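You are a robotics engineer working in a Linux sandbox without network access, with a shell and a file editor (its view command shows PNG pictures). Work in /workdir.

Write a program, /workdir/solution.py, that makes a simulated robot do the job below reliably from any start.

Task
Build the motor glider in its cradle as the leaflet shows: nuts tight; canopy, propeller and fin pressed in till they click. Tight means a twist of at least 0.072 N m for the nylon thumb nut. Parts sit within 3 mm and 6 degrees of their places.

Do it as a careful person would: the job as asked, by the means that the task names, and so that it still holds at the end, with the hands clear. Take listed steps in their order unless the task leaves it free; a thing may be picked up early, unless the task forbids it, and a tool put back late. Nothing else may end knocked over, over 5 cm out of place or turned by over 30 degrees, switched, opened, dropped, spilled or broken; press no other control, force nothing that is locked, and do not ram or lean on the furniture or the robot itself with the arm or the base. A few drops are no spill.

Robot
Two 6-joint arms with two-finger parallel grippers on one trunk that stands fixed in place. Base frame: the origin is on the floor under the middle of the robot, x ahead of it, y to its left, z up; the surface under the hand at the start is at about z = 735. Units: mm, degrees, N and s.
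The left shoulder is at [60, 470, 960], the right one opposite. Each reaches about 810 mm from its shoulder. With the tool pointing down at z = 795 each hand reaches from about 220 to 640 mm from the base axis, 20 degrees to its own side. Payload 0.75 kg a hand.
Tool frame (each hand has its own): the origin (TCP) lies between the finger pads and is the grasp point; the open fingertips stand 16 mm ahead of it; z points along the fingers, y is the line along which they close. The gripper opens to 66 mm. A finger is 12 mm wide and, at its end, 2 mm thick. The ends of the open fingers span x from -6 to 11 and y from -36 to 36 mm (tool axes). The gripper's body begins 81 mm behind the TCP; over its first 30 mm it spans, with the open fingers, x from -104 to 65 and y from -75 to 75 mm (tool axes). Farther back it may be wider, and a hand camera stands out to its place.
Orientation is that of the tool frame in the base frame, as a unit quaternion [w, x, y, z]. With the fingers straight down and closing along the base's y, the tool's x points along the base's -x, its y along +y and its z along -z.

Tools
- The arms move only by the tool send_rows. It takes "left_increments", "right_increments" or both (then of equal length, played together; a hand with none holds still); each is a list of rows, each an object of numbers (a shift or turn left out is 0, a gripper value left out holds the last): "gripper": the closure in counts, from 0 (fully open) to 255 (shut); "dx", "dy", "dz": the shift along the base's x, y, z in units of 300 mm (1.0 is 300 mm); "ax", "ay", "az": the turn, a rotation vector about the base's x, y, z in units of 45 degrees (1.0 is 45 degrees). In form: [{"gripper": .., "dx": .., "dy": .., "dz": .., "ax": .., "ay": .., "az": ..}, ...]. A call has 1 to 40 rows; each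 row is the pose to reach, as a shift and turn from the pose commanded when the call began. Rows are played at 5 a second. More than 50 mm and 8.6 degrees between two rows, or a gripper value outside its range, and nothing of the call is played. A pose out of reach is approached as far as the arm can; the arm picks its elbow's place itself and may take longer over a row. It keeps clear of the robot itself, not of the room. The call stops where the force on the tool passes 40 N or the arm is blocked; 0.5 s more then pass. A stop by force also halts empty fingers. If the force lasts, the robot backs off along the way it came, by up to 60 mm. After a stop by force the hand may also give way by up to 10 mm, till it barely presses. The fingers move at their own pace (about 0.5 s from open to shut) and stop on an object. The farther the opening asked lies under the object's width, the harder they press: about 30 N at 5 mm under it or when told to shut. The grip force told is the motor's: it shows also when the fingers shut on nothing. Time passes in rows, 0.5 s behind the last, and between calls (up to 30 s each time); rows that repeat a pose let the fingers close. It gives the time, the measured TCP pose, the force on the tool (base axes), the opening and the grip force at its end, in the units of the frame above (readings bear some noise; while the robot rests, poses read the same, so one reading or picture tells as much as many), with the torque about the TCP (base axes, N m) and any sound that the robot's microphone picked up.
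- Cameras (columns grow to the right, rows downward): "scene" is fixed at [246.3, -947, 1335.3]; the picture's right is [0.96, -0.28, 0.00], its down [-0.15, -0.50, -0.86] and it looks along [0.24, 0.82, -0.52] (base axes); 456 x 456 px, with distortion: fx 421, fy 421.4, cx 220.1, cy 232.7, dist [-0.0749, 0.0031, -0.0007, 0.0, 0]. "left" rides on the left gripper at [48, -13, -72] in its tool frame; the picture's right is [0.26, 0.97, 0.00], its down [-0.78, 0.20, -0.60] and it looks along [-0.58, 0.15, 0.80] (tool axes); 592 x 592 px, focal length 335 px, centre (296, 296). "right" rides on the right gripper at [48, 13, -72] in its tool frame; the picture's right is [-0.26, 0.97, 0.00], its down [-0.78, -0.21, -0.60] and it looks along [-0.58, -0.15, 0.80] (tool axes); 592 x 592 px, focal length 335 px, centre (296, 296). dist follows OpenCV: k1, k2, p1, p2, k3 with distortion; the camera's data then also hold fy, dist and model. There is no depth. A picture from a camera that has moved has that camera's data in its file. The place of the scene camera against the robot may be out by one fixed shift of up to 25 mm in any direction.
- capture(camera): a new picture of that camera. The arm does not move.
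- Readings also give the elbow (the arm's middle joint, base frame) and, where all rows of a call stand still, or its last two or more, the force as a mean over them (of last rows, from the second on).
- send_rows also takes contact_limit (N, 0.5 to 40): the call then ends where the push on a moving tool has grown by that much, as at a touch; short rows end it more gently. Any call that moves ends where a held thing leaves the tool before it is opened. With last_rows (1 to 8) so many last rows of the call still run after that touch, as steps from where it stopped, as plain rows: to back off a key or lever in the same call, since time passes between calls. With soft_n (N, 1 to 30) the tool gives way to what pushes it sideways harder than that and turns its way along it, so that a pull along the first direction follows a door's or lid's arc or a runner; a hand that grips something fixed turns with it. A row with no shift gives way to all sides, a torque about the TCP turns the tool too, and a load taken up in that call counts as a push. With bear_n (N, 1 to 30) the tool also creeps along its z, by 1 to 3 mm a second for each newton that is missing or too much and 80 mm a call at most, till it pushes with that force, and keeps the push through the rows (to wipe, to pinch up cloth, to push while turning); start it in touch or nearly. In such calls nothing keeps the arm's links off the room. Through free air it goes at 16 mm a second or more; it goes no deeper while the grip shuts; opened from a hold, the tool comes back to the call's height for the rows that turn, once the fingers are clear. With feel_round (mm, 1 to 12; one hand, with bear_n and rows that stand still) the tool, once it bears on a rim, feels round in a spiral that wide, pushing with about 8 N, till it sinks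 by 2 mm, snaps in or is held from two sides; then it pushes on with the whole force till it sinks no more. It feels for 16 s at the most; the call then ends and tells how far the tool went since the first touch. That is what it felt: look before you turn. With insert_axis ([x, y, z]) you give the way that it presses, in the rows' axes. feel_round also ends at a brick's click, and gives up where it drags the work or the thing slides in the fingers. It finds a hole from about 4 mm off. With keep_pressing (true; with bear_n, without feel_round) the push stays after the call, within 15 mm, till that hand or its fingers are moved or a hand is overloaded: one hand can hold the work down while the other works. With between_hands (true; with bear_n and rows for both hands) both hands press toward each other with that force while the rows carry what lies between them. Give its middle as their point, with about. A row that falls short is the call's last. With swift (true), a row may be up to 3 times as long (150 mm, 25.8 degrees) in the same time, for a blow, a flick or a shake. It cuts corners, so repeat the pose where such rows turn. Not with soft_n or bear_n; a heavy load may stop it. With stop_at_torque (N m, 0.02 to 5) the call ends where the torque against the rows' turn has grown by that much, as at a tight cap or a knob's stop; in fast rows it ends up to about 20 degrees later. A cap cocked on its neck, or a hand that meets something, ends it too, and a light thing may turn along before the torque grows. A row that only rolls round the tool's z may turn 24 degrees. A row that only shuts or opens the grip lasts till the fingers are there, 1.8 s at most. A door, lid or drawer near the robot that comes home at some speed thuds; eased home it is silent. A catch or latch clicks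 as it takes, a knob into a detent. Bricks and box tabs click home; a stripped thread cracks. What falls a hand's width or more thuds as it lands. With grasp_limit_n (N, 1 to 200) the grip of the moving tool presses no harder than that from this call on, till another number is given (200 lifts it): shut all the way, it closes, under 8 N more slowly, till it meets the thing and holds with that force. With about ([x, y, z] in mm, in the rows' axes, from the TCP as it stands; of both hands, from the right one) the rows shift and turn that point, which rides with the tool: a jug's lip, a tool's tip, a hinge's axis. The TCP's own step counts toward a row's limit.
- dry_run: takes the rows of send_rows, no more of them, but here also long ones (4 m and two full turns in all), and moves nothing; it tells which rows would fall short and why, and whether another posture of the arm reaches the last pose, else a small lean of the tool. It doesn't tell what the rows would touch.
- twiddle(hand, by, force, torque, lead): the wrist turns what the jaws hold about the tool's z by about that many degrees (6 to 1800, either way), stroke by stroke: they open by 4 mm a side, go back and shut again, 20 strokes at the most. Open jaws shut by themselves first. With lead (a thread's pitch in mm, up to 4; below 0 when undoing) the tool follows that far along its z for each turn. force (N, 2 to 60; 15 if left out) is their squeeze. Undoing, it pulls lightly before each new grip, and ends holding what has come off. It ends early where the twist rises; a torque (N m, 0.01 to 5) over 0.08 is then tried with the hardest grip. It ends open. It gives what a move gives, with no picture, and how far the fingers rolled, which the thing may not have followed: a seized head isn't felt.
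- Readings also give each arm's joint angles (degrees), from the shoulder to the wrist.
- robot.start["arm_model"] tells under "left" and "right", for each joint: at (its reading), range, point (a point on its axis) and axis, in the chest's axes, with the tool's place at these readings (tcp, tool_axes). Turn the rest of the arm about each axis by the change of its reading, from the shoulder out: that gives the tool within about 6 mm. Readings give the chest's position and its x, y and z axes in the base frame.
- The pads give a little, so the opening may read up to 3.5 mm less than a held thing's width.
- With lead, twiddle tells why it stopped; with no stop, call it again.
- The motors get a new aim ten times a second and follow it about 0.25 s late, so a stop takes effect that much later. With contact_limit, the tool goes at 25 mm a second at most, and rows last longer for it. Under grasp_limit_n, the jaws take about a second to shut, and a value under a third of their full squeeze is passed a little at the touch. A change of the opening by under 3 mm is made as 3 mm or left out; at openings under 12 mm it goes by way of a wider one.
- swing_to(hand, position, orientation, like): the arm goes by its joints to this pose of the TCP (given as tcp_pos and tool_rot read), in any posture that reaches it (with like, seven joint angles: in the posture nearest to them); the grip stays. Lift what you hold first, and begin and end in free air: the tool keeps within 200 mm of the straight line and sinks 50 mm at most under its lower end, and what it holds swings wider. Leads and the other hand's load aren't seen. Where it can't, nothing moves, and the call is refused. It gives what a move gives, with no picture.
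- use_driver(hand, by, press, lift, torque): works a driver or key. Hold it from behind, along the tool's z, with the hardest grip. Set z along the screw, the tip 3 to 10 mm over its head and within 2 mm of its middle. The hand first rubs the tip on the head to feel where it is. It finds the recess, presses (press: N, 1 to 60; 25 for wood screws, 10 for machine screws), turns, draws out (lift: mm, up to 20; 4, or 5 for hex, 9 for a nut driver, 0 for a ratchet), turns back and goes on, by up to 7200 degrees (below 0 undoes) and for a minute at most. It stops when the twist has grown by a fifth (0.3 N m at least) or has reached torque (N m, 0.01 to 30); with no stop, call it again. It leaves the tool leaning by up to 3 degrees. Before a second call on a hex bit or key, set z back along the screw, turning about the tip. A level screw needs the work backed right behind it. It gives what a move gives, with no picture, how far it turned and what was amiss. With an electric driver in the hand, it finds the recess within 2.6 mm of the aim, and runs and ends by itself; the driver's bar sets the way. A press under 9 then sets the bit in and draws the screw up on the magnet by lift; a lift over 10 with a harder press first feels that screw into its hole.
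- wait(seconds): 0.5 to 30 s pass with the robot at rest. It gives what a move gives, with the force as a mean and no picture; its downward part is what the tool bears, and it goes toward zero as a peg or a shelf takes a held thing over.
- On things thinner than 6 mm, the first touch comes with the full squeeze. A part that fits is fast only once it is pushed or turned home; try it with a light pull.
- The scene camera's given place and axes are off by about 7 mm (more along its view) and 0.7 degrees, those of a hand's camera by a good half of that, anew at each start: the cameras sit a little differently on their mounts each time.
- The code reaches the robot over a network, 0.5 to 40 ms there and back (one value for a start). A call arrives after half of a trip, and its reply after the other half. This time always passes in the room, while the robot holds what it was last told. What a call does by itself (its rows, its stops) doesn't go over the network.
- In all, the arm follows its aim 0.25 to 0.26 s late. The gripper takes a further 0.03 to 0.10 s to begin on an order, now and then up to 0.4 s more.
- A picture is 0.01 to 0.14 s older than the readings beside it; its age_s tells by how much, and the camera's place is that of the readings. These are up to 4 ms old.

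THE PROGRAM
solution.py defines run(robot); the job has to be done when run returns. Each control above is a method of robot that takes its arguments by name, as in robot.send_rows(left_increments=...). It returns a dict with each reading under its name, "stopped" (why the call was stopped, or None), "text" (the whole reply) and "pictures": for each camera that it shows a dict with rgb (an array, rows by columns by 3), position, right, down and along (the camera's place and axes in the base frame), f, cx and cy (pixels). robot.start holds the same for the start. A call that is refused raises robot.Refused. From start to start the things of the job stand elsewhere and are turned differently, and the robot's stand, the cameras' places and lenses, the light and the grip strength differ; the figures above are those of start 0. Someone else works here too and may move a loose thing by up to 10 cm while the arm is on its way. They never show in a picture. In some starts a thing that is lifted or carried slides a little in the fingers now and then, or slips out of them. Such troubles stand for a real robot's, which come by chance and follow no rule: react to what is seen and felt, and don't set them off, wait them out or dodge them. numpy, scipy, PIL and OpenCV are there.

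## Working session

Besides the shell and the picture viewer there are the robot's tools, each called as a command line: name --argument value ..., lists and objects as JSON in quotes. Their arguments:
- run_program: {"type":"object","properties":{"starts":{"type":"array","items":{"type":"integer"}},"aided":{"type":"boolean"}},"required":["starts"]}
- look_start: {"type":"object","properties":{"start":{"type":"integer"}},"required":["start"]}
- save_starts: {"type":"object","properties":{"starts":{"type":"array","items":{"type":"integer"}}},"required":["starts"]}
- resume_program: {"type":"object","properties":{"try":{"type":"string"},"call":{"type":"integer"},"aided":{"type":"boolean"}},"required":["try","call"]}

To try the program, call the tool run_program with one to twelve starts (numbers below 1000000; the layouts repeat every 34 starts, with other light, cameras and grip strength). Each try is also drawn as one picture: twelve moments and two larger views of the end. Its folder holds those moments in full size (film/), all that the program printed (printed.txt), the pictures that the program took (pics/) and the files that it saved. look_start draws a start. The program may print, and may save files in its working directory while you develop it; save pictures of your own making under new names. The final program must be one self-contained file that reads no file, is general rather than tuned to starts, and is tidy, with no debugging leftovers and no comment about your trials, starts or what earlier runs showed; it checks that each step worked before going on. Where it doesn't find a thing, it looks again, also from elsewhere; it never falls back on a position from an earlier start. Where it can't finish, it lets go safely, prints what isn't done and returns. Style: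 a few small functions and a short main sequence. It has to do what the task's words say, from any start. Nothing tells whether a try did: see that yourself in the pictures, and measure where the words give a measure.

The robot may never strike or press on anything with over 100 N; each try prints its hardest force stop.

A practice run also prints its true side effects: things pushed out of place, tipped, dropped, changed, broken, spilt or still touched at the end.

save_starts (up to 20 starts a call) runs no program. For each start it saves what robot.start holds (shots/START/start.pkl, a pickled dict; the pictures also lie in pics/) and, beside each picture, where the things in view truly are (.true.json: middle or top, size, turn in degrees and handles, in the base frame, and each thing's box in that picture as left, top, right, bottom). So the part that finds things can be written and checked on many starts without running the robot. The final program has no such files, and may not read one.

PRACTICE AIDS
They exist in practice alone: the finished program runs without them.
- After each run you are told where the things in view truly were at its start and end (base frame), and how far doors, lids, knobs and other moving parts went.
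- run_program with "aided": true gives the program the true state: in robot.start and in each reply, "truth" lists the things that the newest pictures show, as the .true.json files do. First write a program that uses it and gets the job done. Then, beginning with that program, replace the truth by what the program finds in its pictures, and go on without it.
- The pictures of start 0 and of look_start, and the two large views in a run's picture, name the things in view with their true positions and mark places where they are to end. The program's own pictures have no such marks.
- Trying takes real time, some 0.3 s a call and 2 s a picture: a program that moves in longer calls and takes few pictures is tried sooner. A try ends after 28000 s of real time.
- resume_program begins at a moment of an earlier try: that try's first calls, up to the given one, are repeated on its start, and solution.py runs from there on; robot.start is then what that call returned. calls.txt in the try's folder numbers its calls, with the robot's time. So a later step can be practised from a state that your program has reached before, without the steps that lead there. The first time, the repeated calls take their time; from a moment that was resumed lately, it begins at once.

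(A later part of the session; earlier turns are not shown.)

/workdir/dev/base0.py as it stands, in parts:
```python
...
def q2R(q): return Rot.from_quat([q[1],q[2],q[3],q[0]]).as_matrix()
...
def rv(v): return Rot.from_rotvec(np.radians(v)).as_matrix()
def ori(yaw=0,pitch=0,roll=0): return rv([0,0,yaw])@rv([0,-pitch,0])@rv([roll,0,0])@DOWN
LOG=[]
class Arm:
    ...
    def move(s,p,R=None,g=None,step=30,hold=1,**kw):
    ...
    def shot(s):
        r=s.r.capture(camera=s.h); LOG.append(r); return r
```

run_program --starts '[0]' --aided true

```text
start 0: the program ran to its end; ended at 31 s after 29 calls; force stops 0; side effects: none; picture: runs/004_start0/film.png
truly, at the start (base frame, mm): slim battery middle [461.0, 189.0, 757.0], turned 68.0 degrees; glider receiver middle [589.0, 348.0, 757.0], turned 80.0 degrees; tail servo middle [394.0, -507.0, 760.0], turned 123.0 degrees; tail servo middle [346.0, -396.0, 760.0], turned 98.0 degrees; glider wing middle [340.0, -70.0, 769.0], turned 0.0 degrees; glider tailplane middle [475.0, -354.0, 759.0], turned -90.0 degrees; glider canopy middle [532.0, -7.0, 759.0], turned -123.0 degrees; nylon thumb nut middle [519.0, -125.0, 753.0], turned 34.0 degrees; nylon thumb nut middle [557.0, -115.0, 753.0], turned -164.0 degrees; glider fin middle [555.0, -458.0, 789.0], turned -90.0 degrees; glider propeller middle [457.0, 311.0, 768.0], turned -180.0 degrees; glider fuselage middle [470.0, -74.0, 815.0], turned -90.0 degrees; blue project board middle [455.0, -70.0, 771.0], turned -90.0 degrees
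truly, at the end (base frame, mm): slim battery middle [461.0, 189.0, 757.0], turned 68.0 degrees; glider receiver middle [589.0, 348.0, 757.0], turned 80.0 degrees; tail servo middle [394.0, -507.0, 760.0], turned 123.0 degrees; tail servo middle [346.0, -396.0, 760.0], turned 98.0 degrees; glider wing middle [340.0, -70.0, 769.0], turned 0.0 degrees; glider tailplane middle [475.0, -354.0, 759.0], turned -90.0 degrees; glider canopy middle [532.0, -7.0, 759.0], turned -123.0 degrees; nylon thumb nut middle [519.0, -125.0, 753.0], turned 34.0 degrees; nylon thumb nut middle [557.0, -115.0, 753.0], turned -164.0 degrees; glider fin middle [555.0, -458.0, 789.0], turned -90.0 degrees; glider propeller middle [457.0, 311.0, 768.0], turned -180.0 degrees; carbon arm middle [199.0, 634.0, 952.0], turned 3.0 degrees; racing drone middle [408.0, 731.0, 963.0], turned -2.0 degrees; glider fuselage middle [470.0, -74.0, 815.0], turned -90.0 degrees; drone prop middle [710.0, 664.0, 953.0], turned 1.0 degrees
', 'printed.txt', 'pics'] True
['Refused', 'start']
left to [ 340.  300. 1050.] err [ 2.4 -2.2  3.6] [-0.2  0.2  0. ] F [1.8, -1.1, 1.4] stop None None
time: 2.4
left_tcp_pos: [342.4, 297.8, 1053.6]
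left_tool_rot: [-0.002, 0.0, 1.0, -0.002]
left_wrist_force: [1.8, -1.1, 1.4]
left_moment: [0.04, 0.04, 0.02]
left_finger_gap: 66.0
left_grip_force: 0.0
left_joint angles: [31.1, -5.4, 0.0, 97.5, 0.4, 87.9, 31.1]
left_elbow: [87.1, 454.1, 1264.0]
right_tcp_pos: [262.9, -120.8, 1086.1]
right_tool_rot: [-0.004, -0.003, 1.0, -0.008]
right_wrist_force: [-0.7, -0.3, 0.3]
right_moment: [-0.03, 0.02, 0.03]
right_finger_gap: 66.0
right_grip_force: 0.1
right_joint angles: [59.9, 10.0, 0.0, 72.2, 0.0, 98.9, 59.6]
right_elbow: [115.0, -373.9, 1245.0]
left joints allow a turn about the tool's z of: [200.0, -140.0]
chest position: [-0.0, 0.0, 960.0]
chest axes: [[1.0, 0.0, 0.0], [0.0, 1.0, 0.0], [0.0, 0.0, 1.0]]
right to [ 620. -150.  980.] err [-3.6  1.5 -4.9] [0.6 0.7 0.1] F [-2.9, -2.4, -0.6] stop None None
right to [ 720. -160.  960.] err [-103.    12.1   14.4] [0.5 5.6 0.3] F [-2.5, -1.6, -0.6] stop None None
right to [740. -80. 960.] err [-122.9  -67.8   14. ] [0.6 5.6 0.1] F [-3.1, -2.1, -0.6] stop None None
right to [ 740. -200.  900.] err [-123.6  -69.9    2.7] [ 0.4  6.5 -0. ] F [3.8, 2.1, -0.3] stop None None
right to [740. -80. 900.] err [-123.5  -71.2   13.9] [0.3 5.8 0.8] F [-3.5, -2.1, -1.3] stop None None
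taken 20.850236177444458
right to [ 600. -100. 1000.] err [-120.2  -71.     7.1] [-0.5  6.2 -0.2] F [-0.8, 0.2, -0.4] stop None None
right to [ 430. -400.  900.] err [-120.3  -68.6   22.4] [ 1.2  5.2 -0.6] F [2.4, 1.0, -0.2] stop None None
right to [ 430. -280.  900.] err [-124.8  -73.6   20.8] [ 0.7  5.  -0.3] F [-1.7, -1.7, 0.0] stop None None
right to [ 430. -160.  900.] err [-122.3  -71.9   19.9] [ 0.3  5.1 -0.3] F [-1.5, -1.3, -0.5] stop None None
right to [430. -60. 900.] err [-121.2  -74.9   18.8] [ 0.1  5.  -0.4] F [-2.0, -1.6, -0.5] stop None None
right to [ 350. -400. 1050.] err [-120.7  -70.7   18.9] [ 1.1  5.8 -0.3] F [-0.5, -0.2, -1.3] stop None None
left to [430.   0. 900.] err [-13.5  45.8  21.4] [ 0.  -2.3  0. ] F [-2.5, 3.7, -1.3] stop None None
left to [430. 100. 900.] err [-14.1  42.9  14.9] [ 0.3 -1.4  0.4] F [3.1, -2.8, -0.2] stop None None
left to [430. 200. 900.] err [-14.   43.5  19.3] [-0.1 -1.4  0.5] F [4.2, -0.4, 0.6] stop None None
left to [430. 310. 900.] err [-13.8  41.8  19.6] [-0.5 -1.6  0.4] F [2.7, -0.4, 0.5] stop None None
```

```bash
cd /workdir; ls runs/004_start0 runs/004_start0/pics; head -5 runs/004_start0/printed.txt | cut -c1-300; head -8 runs/004_start0/calls.txt | cut -c1-200
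```

```text
runs/004_start0:
calls.txt
film
film.png
log.pkl
pics
printed.txt
solution.py

runs/004_start0/pics:
000_left.json
000_left.png
000_right.json
000_right.png
000_scene.json
000_scene.png
004_right.json
004_right.png
006_right.json
006_right.png
008_right.json
008_right.png
010_right.json
010_right.png
012_right.json
012_right.png
016_right.json
016_right.png
018_right.json
018_right.png
021_right.json
021_right.png
023_right.json
023_right.png
027_left.json
027_left.png
029_left.json
029_left.png
031_left.json
031_left.png
033_left.json
033_left.png
/workdir/runs/004_start0 ['.link', 'solution.py', 'printed.txt', 'pics'] True
['Refused', 'start']
left to [ 340.  300. 1050.] err [ 2.4 -2.2  3.6] [-0.2  0.2  0. ] F [1.8, -1.1, 1.4] stop None None
time: 2.4
left_tcp_pos: [342.4, 297.8, 1053.6]
1 2.4 s send_rows
2 5.7 s send_rows
3 5.7 s capture
4 6.4 s send_rows
5 6.4 s capture
6 7.2 s send_rows
7 7.2 s capture
8 9.0 s send_rows
```

View /workdir/runs/004_start0/pics/010_right.png

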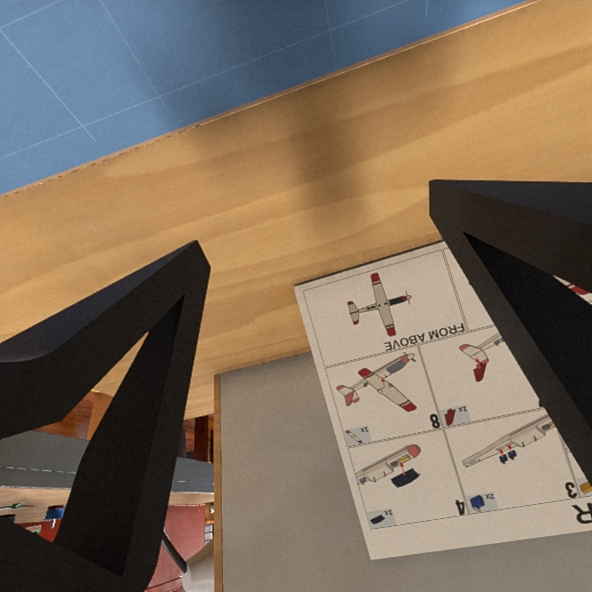

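View /workdir/runs/004_start0/pics/029_left.png

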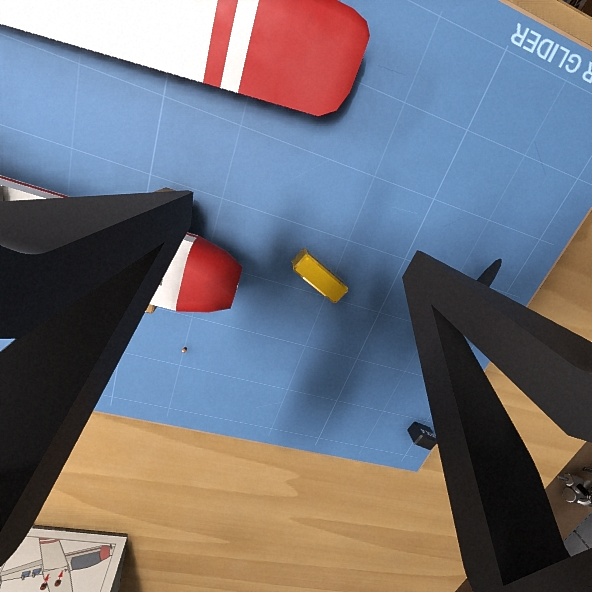

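```bash
cd /workdir; python3 - <<'E'
import pickle,numpy as np
from scipy.spatial.transform import Rotation as Rot
np.set_printoptions(precision=3,suppress=True)
for s in (0,12):
  d=pickle.load(open(f'shots/{s}/start.pkl','rb'))
  for h in ('left','right'):
    m=d['arm_model'][h]
    P=np.array(m['point']);A=np.array(m['axis']);q=np.array(m['at'])
    # bring to zero pose
    tcp=np.array(m['tcp']);T=np.array(m['tool_axes']).T
    for i in range(7):
        if i==2: continue
        R=Rot.from_rotvec(A[i]/np.linalg.norm(A[i])*np.radians(-q[i])).as_matrix()
        for j in range(i+1,7):
            P[j]=R@(P[j]-P[i])+P[i];A[j]=R@A[j]
        tcp=R@(tcp-P[i])+P[i];T=R@T
    print(h,q);print(np.hstack([P,A]));print(tcp);print(T)
E
python3 - <<'E'
import pickle
L=pickle.load(open('/workdir/runs/004_start0/log.pkl','rb'))
print(L[0].keys()); print(L[0]['text']); print(L[6]['truth'])
E
```

```text
left [53.46 24.01  0.   67.12 -0.04 90.13 53.16]
[[ 60.    470.    -48.      0.      0.     -1.   ]
 [ 60.    470.      0.     -0.      1.      0.   ]
 [ 60.    470.      0.      0.      0.      0.   ]
 [119.588 470.012 300.004  -0.      1.      0.   ]
 [119.546 469.995 499.926  -0.      0.     -1.   ]
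 [119.571 470.008 600.027  -0.      1.     -0.   ]
 [119.629 469.942 704.754   0.     -0.     -1.   ]]
[119.541 470.028 799.777]
[[ 1.     0.001 -0.001]
 [-0.001  1.     0.   ]
 [ 0.001 -0.     1.   ]]
right [59.88  9.97  0.   72.24 -0.05 98.91 59.56]
[[  60.    -470.     -48.1      0.       0.       1.   ]
 [  60.    -470.       0.       0.       1.       0.   ]
 [  60.    -470.       0.       0.       0.       0.   ]
 [ 119.496 -470.027  300.032    0.       1.       0.   ]
 [ 119.502 -469.972  500.013   -0.       0.       1.   ]
 [ 119.462 -470.032  600.061    0.       1.      -0.   ]
 [ 119.472 -469.972  704.881   -0.       0.       1.   ]]
[ 119.403 -469.932  799.798]
[[ 1.    -0.001 -0.001]
 [ 0.001  1.     0.   ]
 [ 0.001 -0.     1.   ]]
left [40.17  6.03  0.   83.    0.14 92.09 39.9 ]
[[ 60.    470.    -48.      0.      0.     -1.   ]
 [ 60.    470.      0.     -0.      1.      0.   ]
 [ 60.    470.      0.      0.      0.      0.   ]
 [119.58  470.062 300.019  -0.      1.     -0.   ]
 [119.565 470.037 500.02   -0.      0.     -1.   ]
 [119.658 470.024 600.019  -0.      1.      0.   ]
 [119.696 469.955 704.74   -0.      0.     -1.   ]]
[119.629 469.924 799.757]
[[ 1.     0.001 -0.001]
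 [-0.001  1.    -0.   ]
 [ 0.001  0.     1.   ]]
right [-34.94   1.77   0.    87.76  -0.03  92.05 -34.75]
[[  60.    -470.     -48.1      0.       0.       1.   ]
 [  60.    -470.      -0.       0.       1.       0.   ]
 [  60.    -470.      -0.       0.       0.       0.   ]
 [ 119.562 -469.996  299.983    0.       1.      -0.   ]
 [ 119.502 -469.97   499.924   -0.       0.       1.   ]
 [ 119.523 -469.969  599.963    0.       1.      -0.   ]
 [ 119.518 -469.969  704.703   -0.       0.       1.   ]]
[ 119.435 -470.013  799.737]
[[ 1.    -0.001 -0.001]
 [ 0.001  1.     0.   ]
 [ 0.001  0.     1.   ]]
dict_keys(['stopped', 'text', 'taken', 'truth', 'pictures'])
taken
[{'name': 'slim battery', 'centre': [461.0, 189.0, 757.0], 'size': [44.0, 16.0, 20.0], 'yaw': 68.0, 'tilt': 0, 'foot_top_z': [747.0, 767.0]}, {'name': 'glider receiver', 'centre': [589.0, 348.0, 757.0], 'size': [22.0, 14.0, 20.0], 'yaw': 80.0, 'tilt': 0, 'foot_top_z': [747.0, 767.0]}, {'name': 'tail servo', 'centre': [394.0, -507.0, 760.0], 'size': [22.0, 18.0, 26.0], 'yaw': 123.0, 'tilt': 0, 'foot_top_z': [747.0, 773.0]}, {'name': 'tail servo', 'centre': [346.0, -396.0, 760.0], 'size': [22.0, 18.0, 26.0], 'yaw': 98.0, 'tilt': 0, 'foot_top_z': [747.0, 773.0]}, {'name': 'glider wing', 'centre': [340.0, -70.0, 769.0], 'size': [78.0, 462.0, 20.0], 'yaw': 0.0, 'tilt': 0, 'foot_top_z': [759.0, 779.0]}, {'name': 'glider tailplane', 'centre': [475.0, -354.0, 759.0], 'size': [59.0, 172.0, 5.0], 'yaw': -90.0, 'tilt': 0, 'foot_top_z': [757.0, 762.0]}, {'name': 'glider canopy', 'centre': [532.0, -7.0, 759.0], 'size': [92.0, 44.0, 25.0], 'yaw': -123.0, 'tilt': 0, 'foot_top_z': [747.0, 772.0]}, {'name': 'nylon thumb nut', 'centre': [519.0, -125.0, 753.0], 'size': [16.0, 16.0, 12.0], 'yaw': 34.0, 'tilt': 0, 'foot_top_z': [747.0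, 759.0]}, {'name': 'nylon thumb nut', 'centre': [557.0, -115.0, 753.0], 'size': [16.0, 16.0, 12.0], 'yaw': -164.0, 'tilt': 0, 'foot_top_z': [747.0, 759.0]}, {'name': 'glider fin', 'centre': [555.0, -458.0, 789.0], 'size': [66.0, 5.0, 84.0], 'yaw': -90.0, 'tilt': 0, 'foot_top_z': [747.0, 831.0]}, {'name': 'glider propeller', 'centre': [457.0, 311.0, 768.0], 'size': [108.0, 26.0, 45.0], 'yaw': -180.0, 'tilt': 90, 'foot_top_z': [747.0, 789.0]}, {'name': 'blue project board', 'centre': [455.0, -70.0, 771.0], 'size': [900.0, 390.0, 72.0], 'yaw': -90.0, 'tilt': 0, 'foot_top_z': [735.0, 807.0]}, {'name': 'glider fuselage', 'centre': [470.0, -74.0, 815.0], 'size': [407.0, 44.0, 64.0], 'yaw': -90.0, 'tilt': 0, 'foot_top_z': [783.0, 847.0]}, {'name': 'carbon arm', 'centre': [199.0, 634.0, 952.0], 'size': [115.0, 26.0, 5.0], 'yaw': 3.0, 'tilt': 0, 'foot_top_z': [950.0, 955.0]}, {'name': 'racing drone', 'centre': [408.0, 731.0, 963.0], 'size': [221.0, 223.0, 27.0], 'yaw': -2.0, 'tilt': 0, 'foot_top_z': [950.0, 977.0]}, {'name': 'drone prop', 'centre': [596.0, 659.0, 953.0], 'size': [76.0, 87.0, 7.0], 'yaw': -7.0, 'tilt': 0, 'foot_top_z': [950.0, 957.0]}]
```

```bash
cd /workdir; cat >> dev/base0.py <<'E'
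SH={'left':np.array([60.,470,960]),'right':np.array([60.,-470,960])}
def reach(h,p,R): return np.linalg.norm(np.array(p)-199.8*R[:,2]-SH[h])
CAMP={'left':np.array([48.,-13,-72]),'right':np.array([48.,13,-72])}
def lean(h,p,deg,yaw=0):
    d=np.array(p,float)-SH[h];d[2]=0;d/=np.linalg.norm(d)
    return rv(np.cross([0,0,-1],d)*deg)@ori(yaw)
def minlean(h,p,yaw=0,lim=598):
    for a in range(0,90):
        R=lean(h,p,a,yaw)
        if reach(h,p,R)<lim: return a,R
    return None,None
E
python3 - <<'E'
exec(open('/workdir/dev/base0.py').read())
import cv2
d=pickle.load(open('/workdir/shots/0/start.pkl','rb'))
c=d['pictures']['scene']
for uv in [(314,208),(404,277)]:
    x=cv2.undistortPoints(np.array([[uv]],float),np.array([[c['f'],0,c['cx']],[0,c['fy'],c['cy']],[0,0,1]]),c['dist'])[0,0]
    r=c['right']*x[0]+c['down']*x[1]+c['along']
    print(c['position']+r*(735-c['position'][2])/r[2])
for p in [(570,-24,850),(570,20,850),(570,60,850),(570,130,830),(570,-100,830),(570,-220,830),(470,-74,850),(777,498,757),(764,352,757),(742,-463,753),(723,265,753),(662,59,753),(650,-78,753),(655,104,753),(440,-20,770)]:
    print(p,minlean('left',p)[0],minlean('right',p)[0])
for h in ('left','right'):
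    c=d['pictures'][h];R=q2R(d[h+'_tool_rot'])
    print(R.T@(c['position']-d[h+'_tcp_pos']),'\n',np.array([R.T@c[k] for k in('right','down','along')]))
E
```

```text
[841.04698437  63.03454007 735.        ]
[ 886.75570835 -313.76841975  735.        ]
(570, -24, 850) 35 25
(570, 20, 850) 26 35
(570, 60, 850) 19 44
(570, 130, 830) 6 None
(570, -100, 830) 57 11
(570, -220, 830) None 0
(470, -74, 850) 26 0
(777, 498, 757) 38 None
(764, 352, 757) 36 None
(742, -463, 753) None 26
(723, 265, 753) 29 None
(662, 59, 753) 43 None
(650, -78, 753) None 35
(655, 104, 753) 31 None
(440, -20, 770) 7 0
[ 47.80952165 -13.49106338 -71.98396244] 
 [[ 0.25477602  0.96694863  0.00134619]
 [-0.77608527  0.20540126 -0.5962875 ]
 [-0.57682934  0.15090323  0.80275825]]
[ 48.40418996  11.88717176 -72.23786779] 
 [[-2.58484184e-01  9.66055339e-01  7.54565216e-04]
 [-7.75442699e-01 -2.07082673e-01 -5.96438327e-01]
 [-5.76066666e-01 -1.54776113e-01  8.02698518e-01]]
```

```bash
cd /workdir; cat dev/base0.py > solution.py; cat >> solution.py <<'E'
CAMR={'left':np.array([[0.2548,0.9669,0],[-0.7761,0.2054,-0.5963],[-0.5768,0.1509,0.8028]]).T,'right':np.array([[-0.2585,0.9661,0],[-0.7754,-0.2071,-0.5964],[-0.5761,-0.1548,0.8027]]).T}
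def look(A,target,dist,az,el):
    # camera looks at target from direction az (heading of the look), el = look-down angle
    al=np.array([np.cos(np.radians(az))*np.cos(np.radians(el)),np.sin(np.radians(az))*np.cos(np.radians(el)),-np.sin(np.radians(el))])
    R=ori(az,53-el)
    for dd in np.arange(dist,500,5.):
        p=np.array(target)-al*dd-R@np.array([48,0,-72])
        if reach(A.h,p,R)<598: break
    print('look',target,dd)
    A.move(p,R,hold=2);return A.shot()
def run(robot):
    L=Arm(robot,'left');Rr=Arm(robot,'right')
    L.move([340,350,1050],ori(0))
    Rr.move([500,-250,1000],ori(0,20))
    for t in [(880,-250,780),(910,-250,860),(905,-170,860),(875,-170,780),(870,-90,780),(900,-90,860)]:
        look(Rr,t,170,10,25)
    Rr.move([500,-250,1000],ori(0,20))
    Rr.move([350,-400,1050],ori(0))
    L.move([500,200,1000],ori(0,20))
    for t in [(850,10,780),(880,10,860),(890,-70,860)]:
        look(L,t,170,-20,25)
    L.move([500,200,1000],ori(0,20))
    for t in [(470,130,820),(470,70,820),(470,10,820)]:
        look(L,t,160,0,60)
    L.move([470,200,1000],ori(0,0))
    look(L,(470,130,815),150,-70,35)
    L.move([470,200,1000],ori(0,0))
    L.move([340,350,1050],ori(0))
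    for t in [(470,-30,830),(470,-110,820),(470,-180,820),(470,-250,820),(475,-354,760)]:
        look(Rr,t,160,0,60)
    Rr.move([450,-400,1000],ori(0))
    look(Rr,(555,-458,780),160,0,45)
    pickle.dump(LOG,open('log.pkl','wb'))
E
```

```text
(no output)
```

run_program --starts '[0]'

```text
start 0: the program ran to its end; ended at 63 s after 48 calls; force stops 0; side effects: none; picture: runs/005_start0/film.png
truly, at the start (base frame, mm): slim battery middle [461.0, 189.0, 757.0], turned 68.0 degrees; glider receiver middle [589.0, 348.0, 757.0], turned 80.0 degrees; tail servo middle [394.0, -507.0, 760.0], turned 123.0 degrees; tail servo middle [346.0, -396.0, 760.0], turned 98.0 degrees; glider wing middle [340.0, -70.0, 769.0], turned 0.0 degrees; glider tailplane middle [475.0, -354.0, 759.0], turned -90.0 degrees; glider canopy middle [532.0, -7.0, 759.0], turned -123.0 degrees; nylon thumb nut middle [519.0, -125.0, 753.0], turned 34.0 degrees; nylon thumb nut middle [557.0, -115.0, 753.0], turned -164.0 degrees; glider fin middle [555.0, -458.0, 789.0], turned -90.0 degrees; glider propeller middle [457.0, 311.0, 768.0], turned -180.0 degrees; glider fuselage middle [470.0, -74.0, 815.0], turned -90.0 degrees; blue project board middle [455.0, -70.0, 771.0], turned -90.0 degrees
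truly, at the end (base frame, mm): slim battery middle [461.0, 190.0, 757.0], turned 68.0 degrees; glider receiver middle [589.0, 348.0, 757.0], turned 80.0 degrees; tail servo middle [394.0, -507.0, 760.0], turned 123.0 degrees; tail servo middle [346.0, -396.0, 760.0], turned 98.0 degrees; glider wing middle [340.0, -70.0, 769.0], turned 0.0 degrees; glider tailplane middle [475.0, -355.0, 759.0], turned -90.0 degrees; glider canopy middle [532.0, -7.0, 759.0], turned -123.0 degrees; nylon thumb nut middle [519.0, -125.0, 753.0], turned 34.0 degrees; nylon thumb nut middle [557.0, -115.0, 753.0], turned -164.0 degrees; glider fin middle [555.0, -458.0, 789.0], turned -90.0 degrees; drone prop middle [596.0, 659.0, 953.0], turned -7.0 degrees; racing drone middle [408.0, 731.0, 963.0], turned -2.0 degrees; drone prop middle [710.0, 664.0, 953.0], turned 1.0 degrees; glider fuselage middle [470.0, -74.0, 815.0], turned -90.0 degrees
0.4  2.4 -8.4] [0.  1.2 1.1] F [2.2, 1.3, 0.5] stop None None
right to [ 350. -400. 1050.] err [1.7 1.2 2.4] [0.8 0.5 0. ] F [2.0, -0.4, 1.1] stop None None
left to [ 500.  200. 1000.] err [-2.5  2.1  1.2] [-0.   0.7 -0.6] F [-2.7, 1.9, 0.0] stop None None
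look (850, 10, 780) 350.0
left to [623.5  92.4 886.9] err [-0.   1.  -4.1] [-0.1  1.  -0.1] F [-1.6, 0.5, -0.3] stop None None
look (880, 10, 860) 410.0
left to [602.4 111.  992.2] err [ -1.3  -2.2 -24.4] [ 0.5  2.3 -0.5] F [0.6, -0.4, -1.6] stop None None
look (890, -70, 860) 495.0
left to [ 540.    57.4 1028.2] err [  0.3  -2.7 -21.9] [ 1.1  2.2 -0.9] F [-0.5, -0.1, -2.4] stop None None
left to [ 500.  200. 1000.] err [ 1.5 -1.8 -6.3] [ 0.   0.9 -0.9] F [2.4, -2.1, 0.0] stop None None
look (470, 130, 820) 160.0
left to [428.9 130.  881.3] err [-0.8  3.9  1.5] [-0.1 -0.2 -0.2] F [-2.0, 2.1, 0.6] stop None None
look (470, 70, 820) 160.0
left to [428.9  70.  881.3] err [-2.1  3.5  0.1] [-0.1 -0.  -0.5] F [-3.4, 3.6, 0.5] stop None None
look (470, 10, 820) 495.0
left to [ 261.4   10.  1171.4] err [  61.6   22.1 -105.5] [-0.1 -0.3 -0.1] F [-2.2, 2.3, -1.5] stop None None
left to [ 470.  200. 1000.] err [  55.2   25.4 -104.6] [-0.3  0.6  0.3] F [-3.0, 0.4, -0.8] stop None None
look (470, 130, 815) 150.0
left to [451.2 181.7 847.4] err [ 68.1  22.5 -81.5] [-1.8 -0.7  0. ] F [-5.4, 4.3, 20.2] stop None None
left to [ 470.  200. 1000.] err [  55.9   24.5 -104.5] [-0.3  0.5 -0.3] F [-4.1, 1.9, -0.1] stop None None
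left to [ 340.  350. 1050.] err [  58.4   22.8 -104.7] [-0.5  0.6  0. ] F [2.5, -0.9, 0.2] stop None None
look (470, -30, 830) 495.0
right to [ 261.4  -30.  1181.4] err [ 13.5 -58.5 -22.9] [ 0.2 -1.2  0.1] F [-2.3, -2.7, -2.6] stop None None
look (470, -110, 820) 160.0
right to [ 428.9 -110.   881.3] err [ 10.  -61.3 -20.5] [ 0.7 -0.9 -0.2] F [-0.6, -1.1, 0.7] stop None None
look (470, -180, 820) 160.0
right to [ 428.9 -180.   881.3] err [  9.5 -61.5 -28.5] [ 0.2 -0.1 -0.4] F [2.6, 2.2, -1.2] stop None None
look (470, -250, 820) 160.0
right to [ 428.9 -250.   881.3] err [  9.5 -60.7 -26.1] [ 0.5 -0.1 -0.5] F [2.6, 0.6, -0.6] stop None None
look (475, -354, 760) 160.0
right to [ 433.9 -354.   821.3] err [ 13.1 -60.  -16.8] [ 1.1 -1.3 -0.3] F [0.1, 0.0, 1.3] stop None None
right to [ 450. -400. 1000.] err [  8.3 -58.7 -29.6] [1.1 0.8 0. ] F [0.3, 0.5, -1.0] stop None None
look (555, -458, 780) 160.0
right to [ 499.4 -458.   828.5] err [ 11.4 -58.  -18.4] [ 1.3 -1.1 -0.1] F [0.4, 0.6, 1.0] stop None None
```

```bash
cd /workdir; cat > dev/mont.py <<'E'
import sys,cv2,numpy as np,glob
def mont(files,cols=3,out='/workdir/pics/m.png',rot=False,scale=1,crop=None,label=True):
    ims=[]
    for f in files:
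        im=cv2.imread(f) if isinstance(f,str) else f
        if crop: im=im[crop[1]:crop[3],crop[0]:crop[2]]
        if rot: im=im[::-1,::-1]
        im=cv2.resize(np.ascontiguousarray(im),None,fx=scale,fy=scale,interpolation=cv2.INTER_CUBIC if scale>=1 else cv2.INTER_AREA)
        if label and isinstance(f,str): cv2.putText(im,f.split('/')[-1][:-4],(3,14),0,0.5,(0,255,0),1)
        ims.append(im)
    H=max(i.shape[0] for i in ims);W=max(i.shape[1] for i in ims)
    ims=[np.pad(i,((0,H-i.shape[0]),(0,W-i.shape[1]),(0,0))) for i in ims]
    while len(ims)%cols: ims.append(np.zeros_like(ims[0]))
    cv2.imwrite(out,np.vstack([np.hstack(ims[r:r+cols]) for r in range(0,len(ims),cols)]))
E
cd dev; python3 -c "
from mont import *
fs=sorted(glob.glob('../runs/005_start0/pics/*.png'))[3:]
print(len(fs))
mont(fs[:9],rot=True)
mont(fs[9:],cols=4,rot=True,out='../pics/m2.png',scale=0.8)
"
```

```text
19
```

View /workdir/pics/m.png

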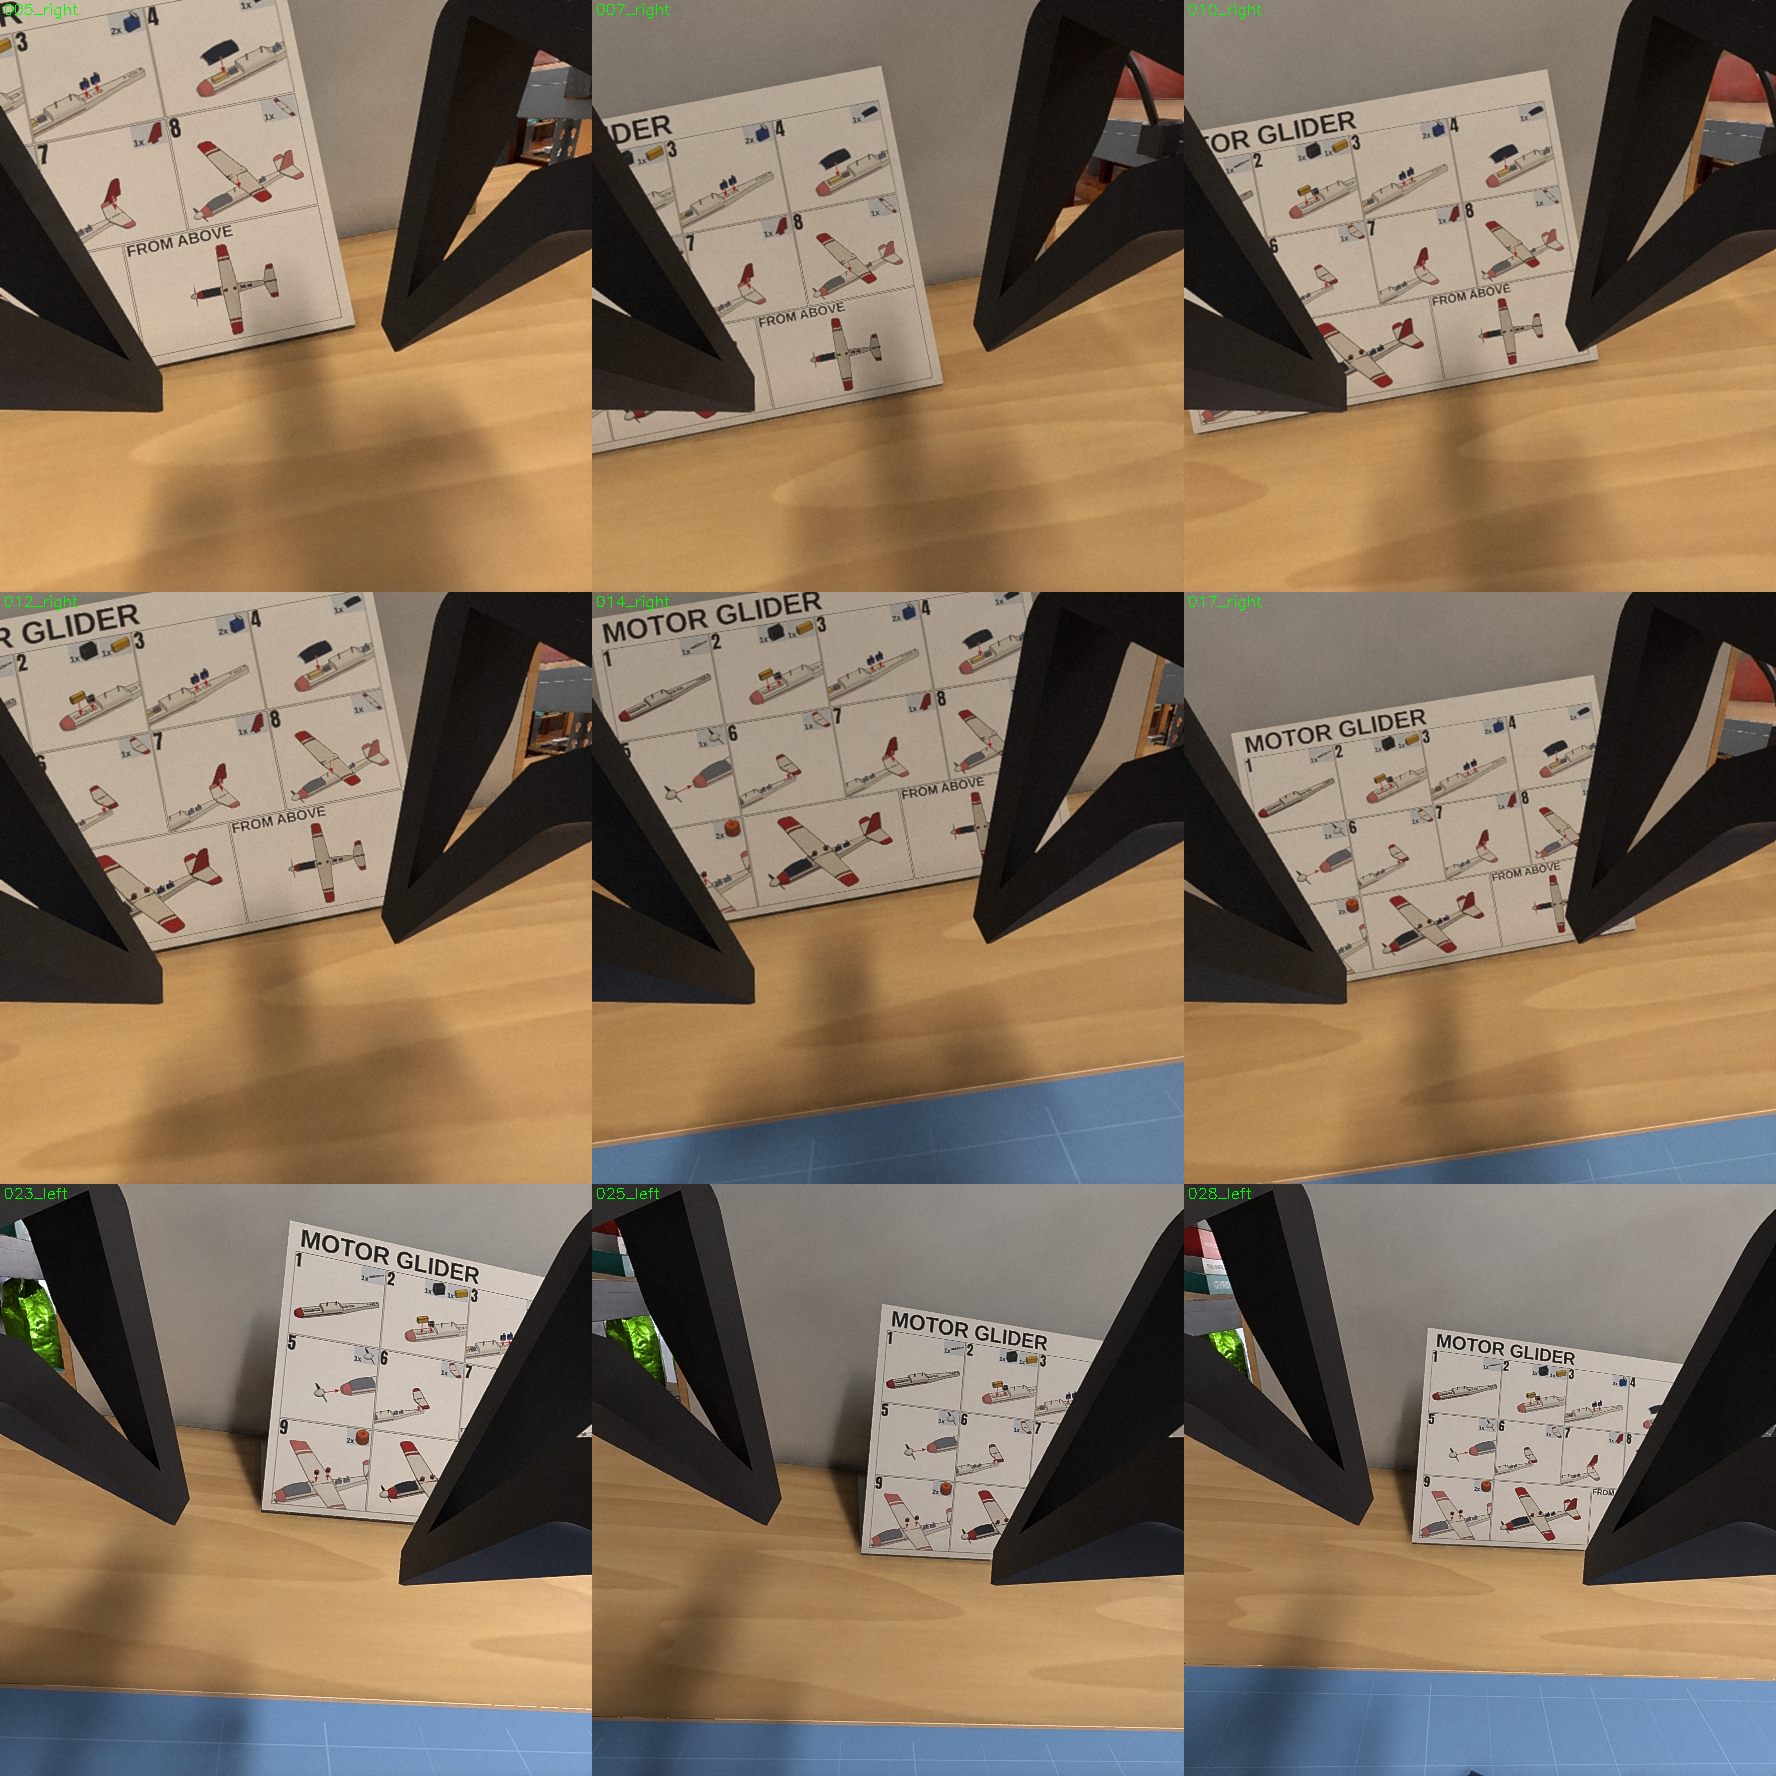

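View /workdir/pics/m2.png

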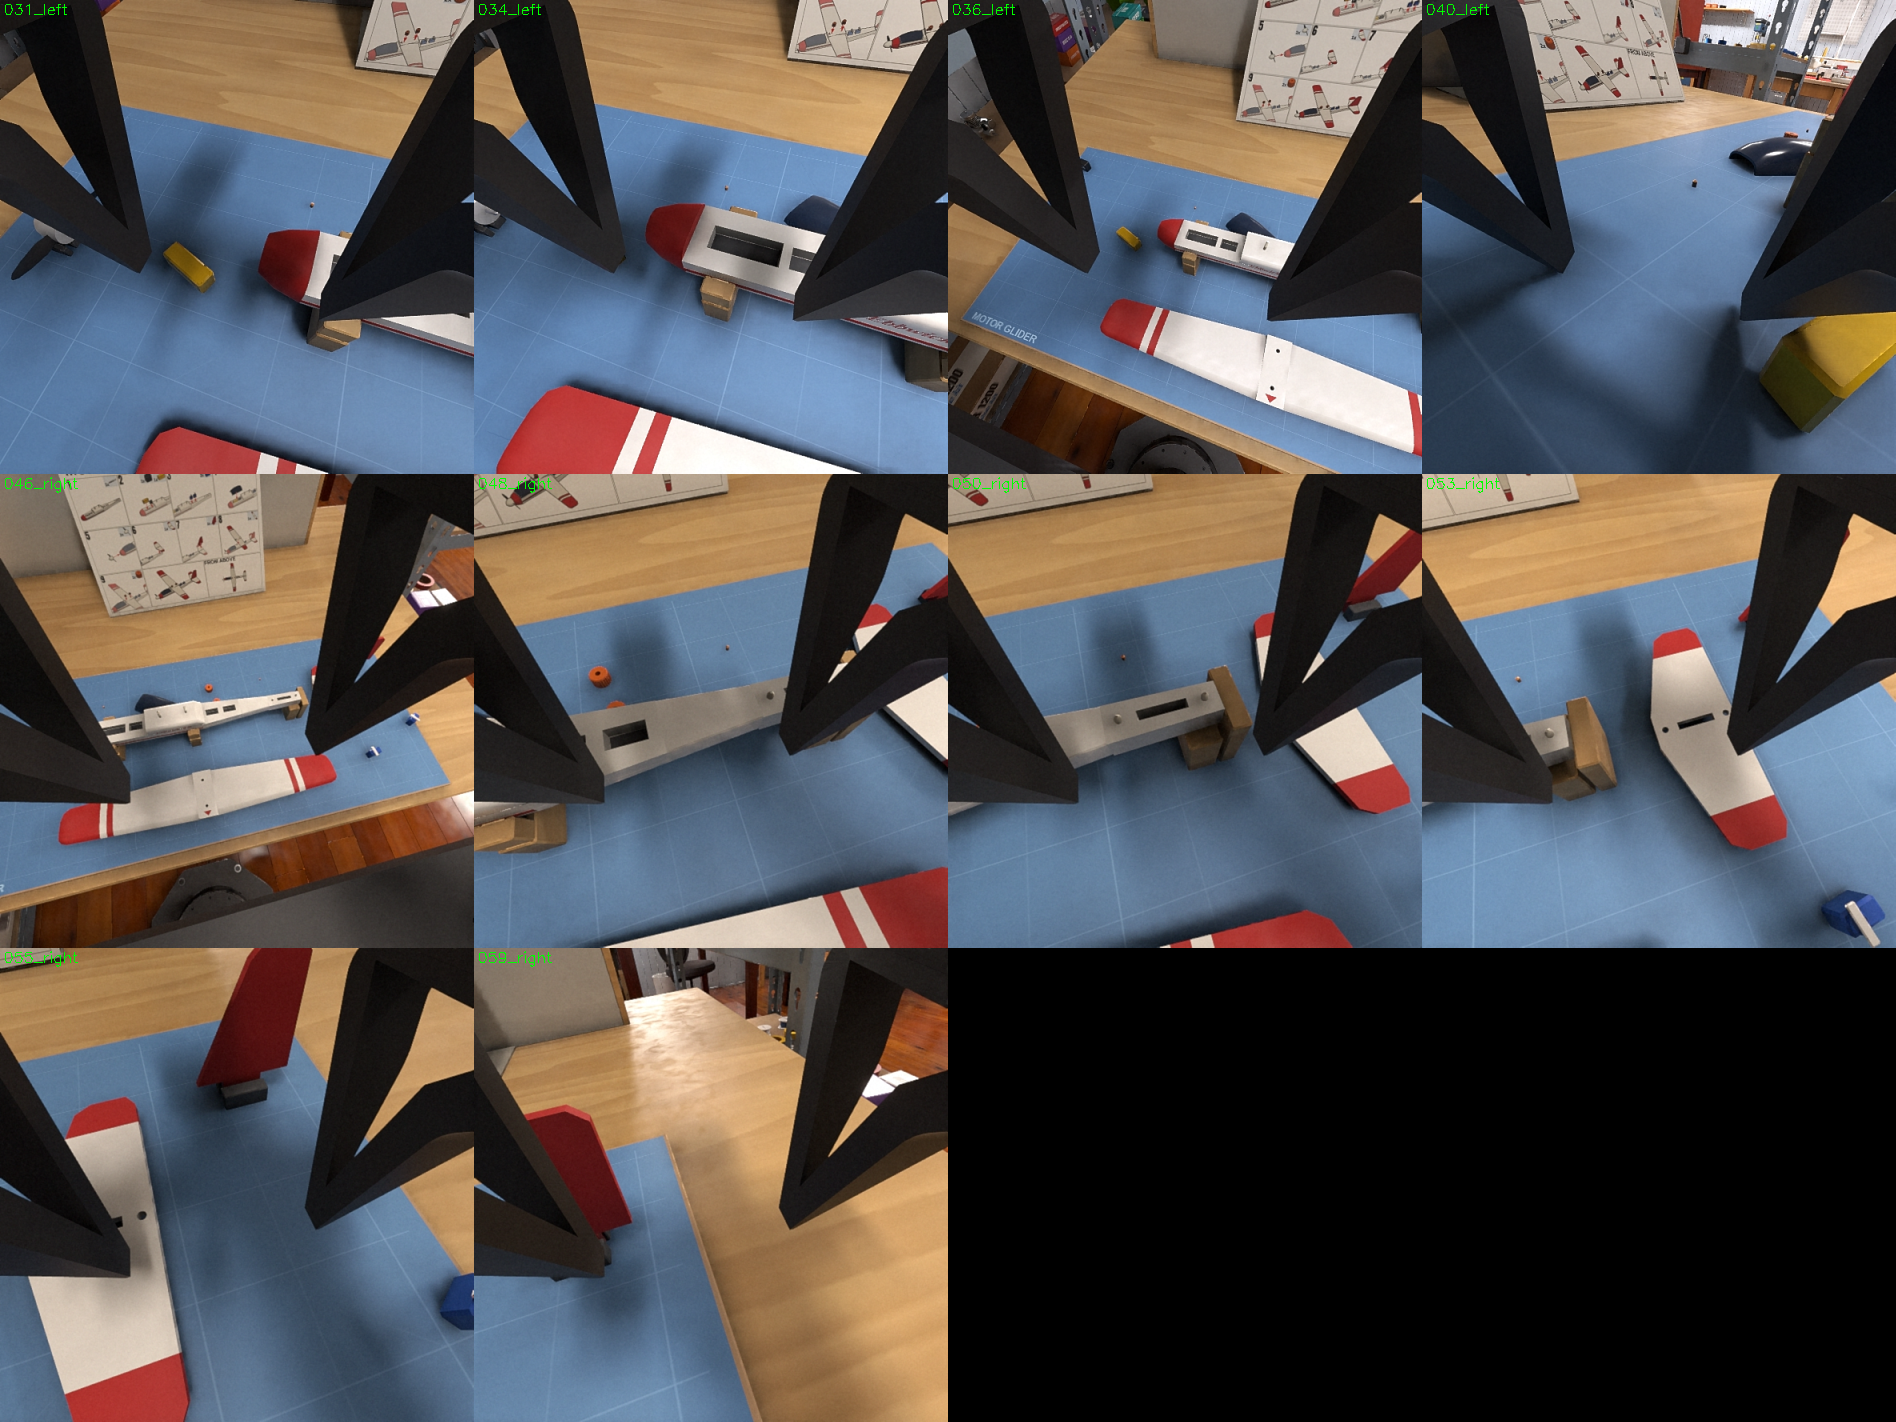

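```bash
cd /workdir/dev; python3 -c "
from mont import *
def cr(f,b,s):
    im=cv2.imread('../runs/005_start0/pics/'+f)[::-1,::-1][b[1]:b[3],b[0]:b[2]]
    return cv2.resize(np.ascontiguousarray(im),None,fx=s,fy=s,interpolation=cv2.INTER_LANCZOS4)
mont([cr('005_right.png',(20,0,330,340),3),cr('012_right.png',(20,20,330,360),3)],cols=2)
"
```

```text
(no output)
```

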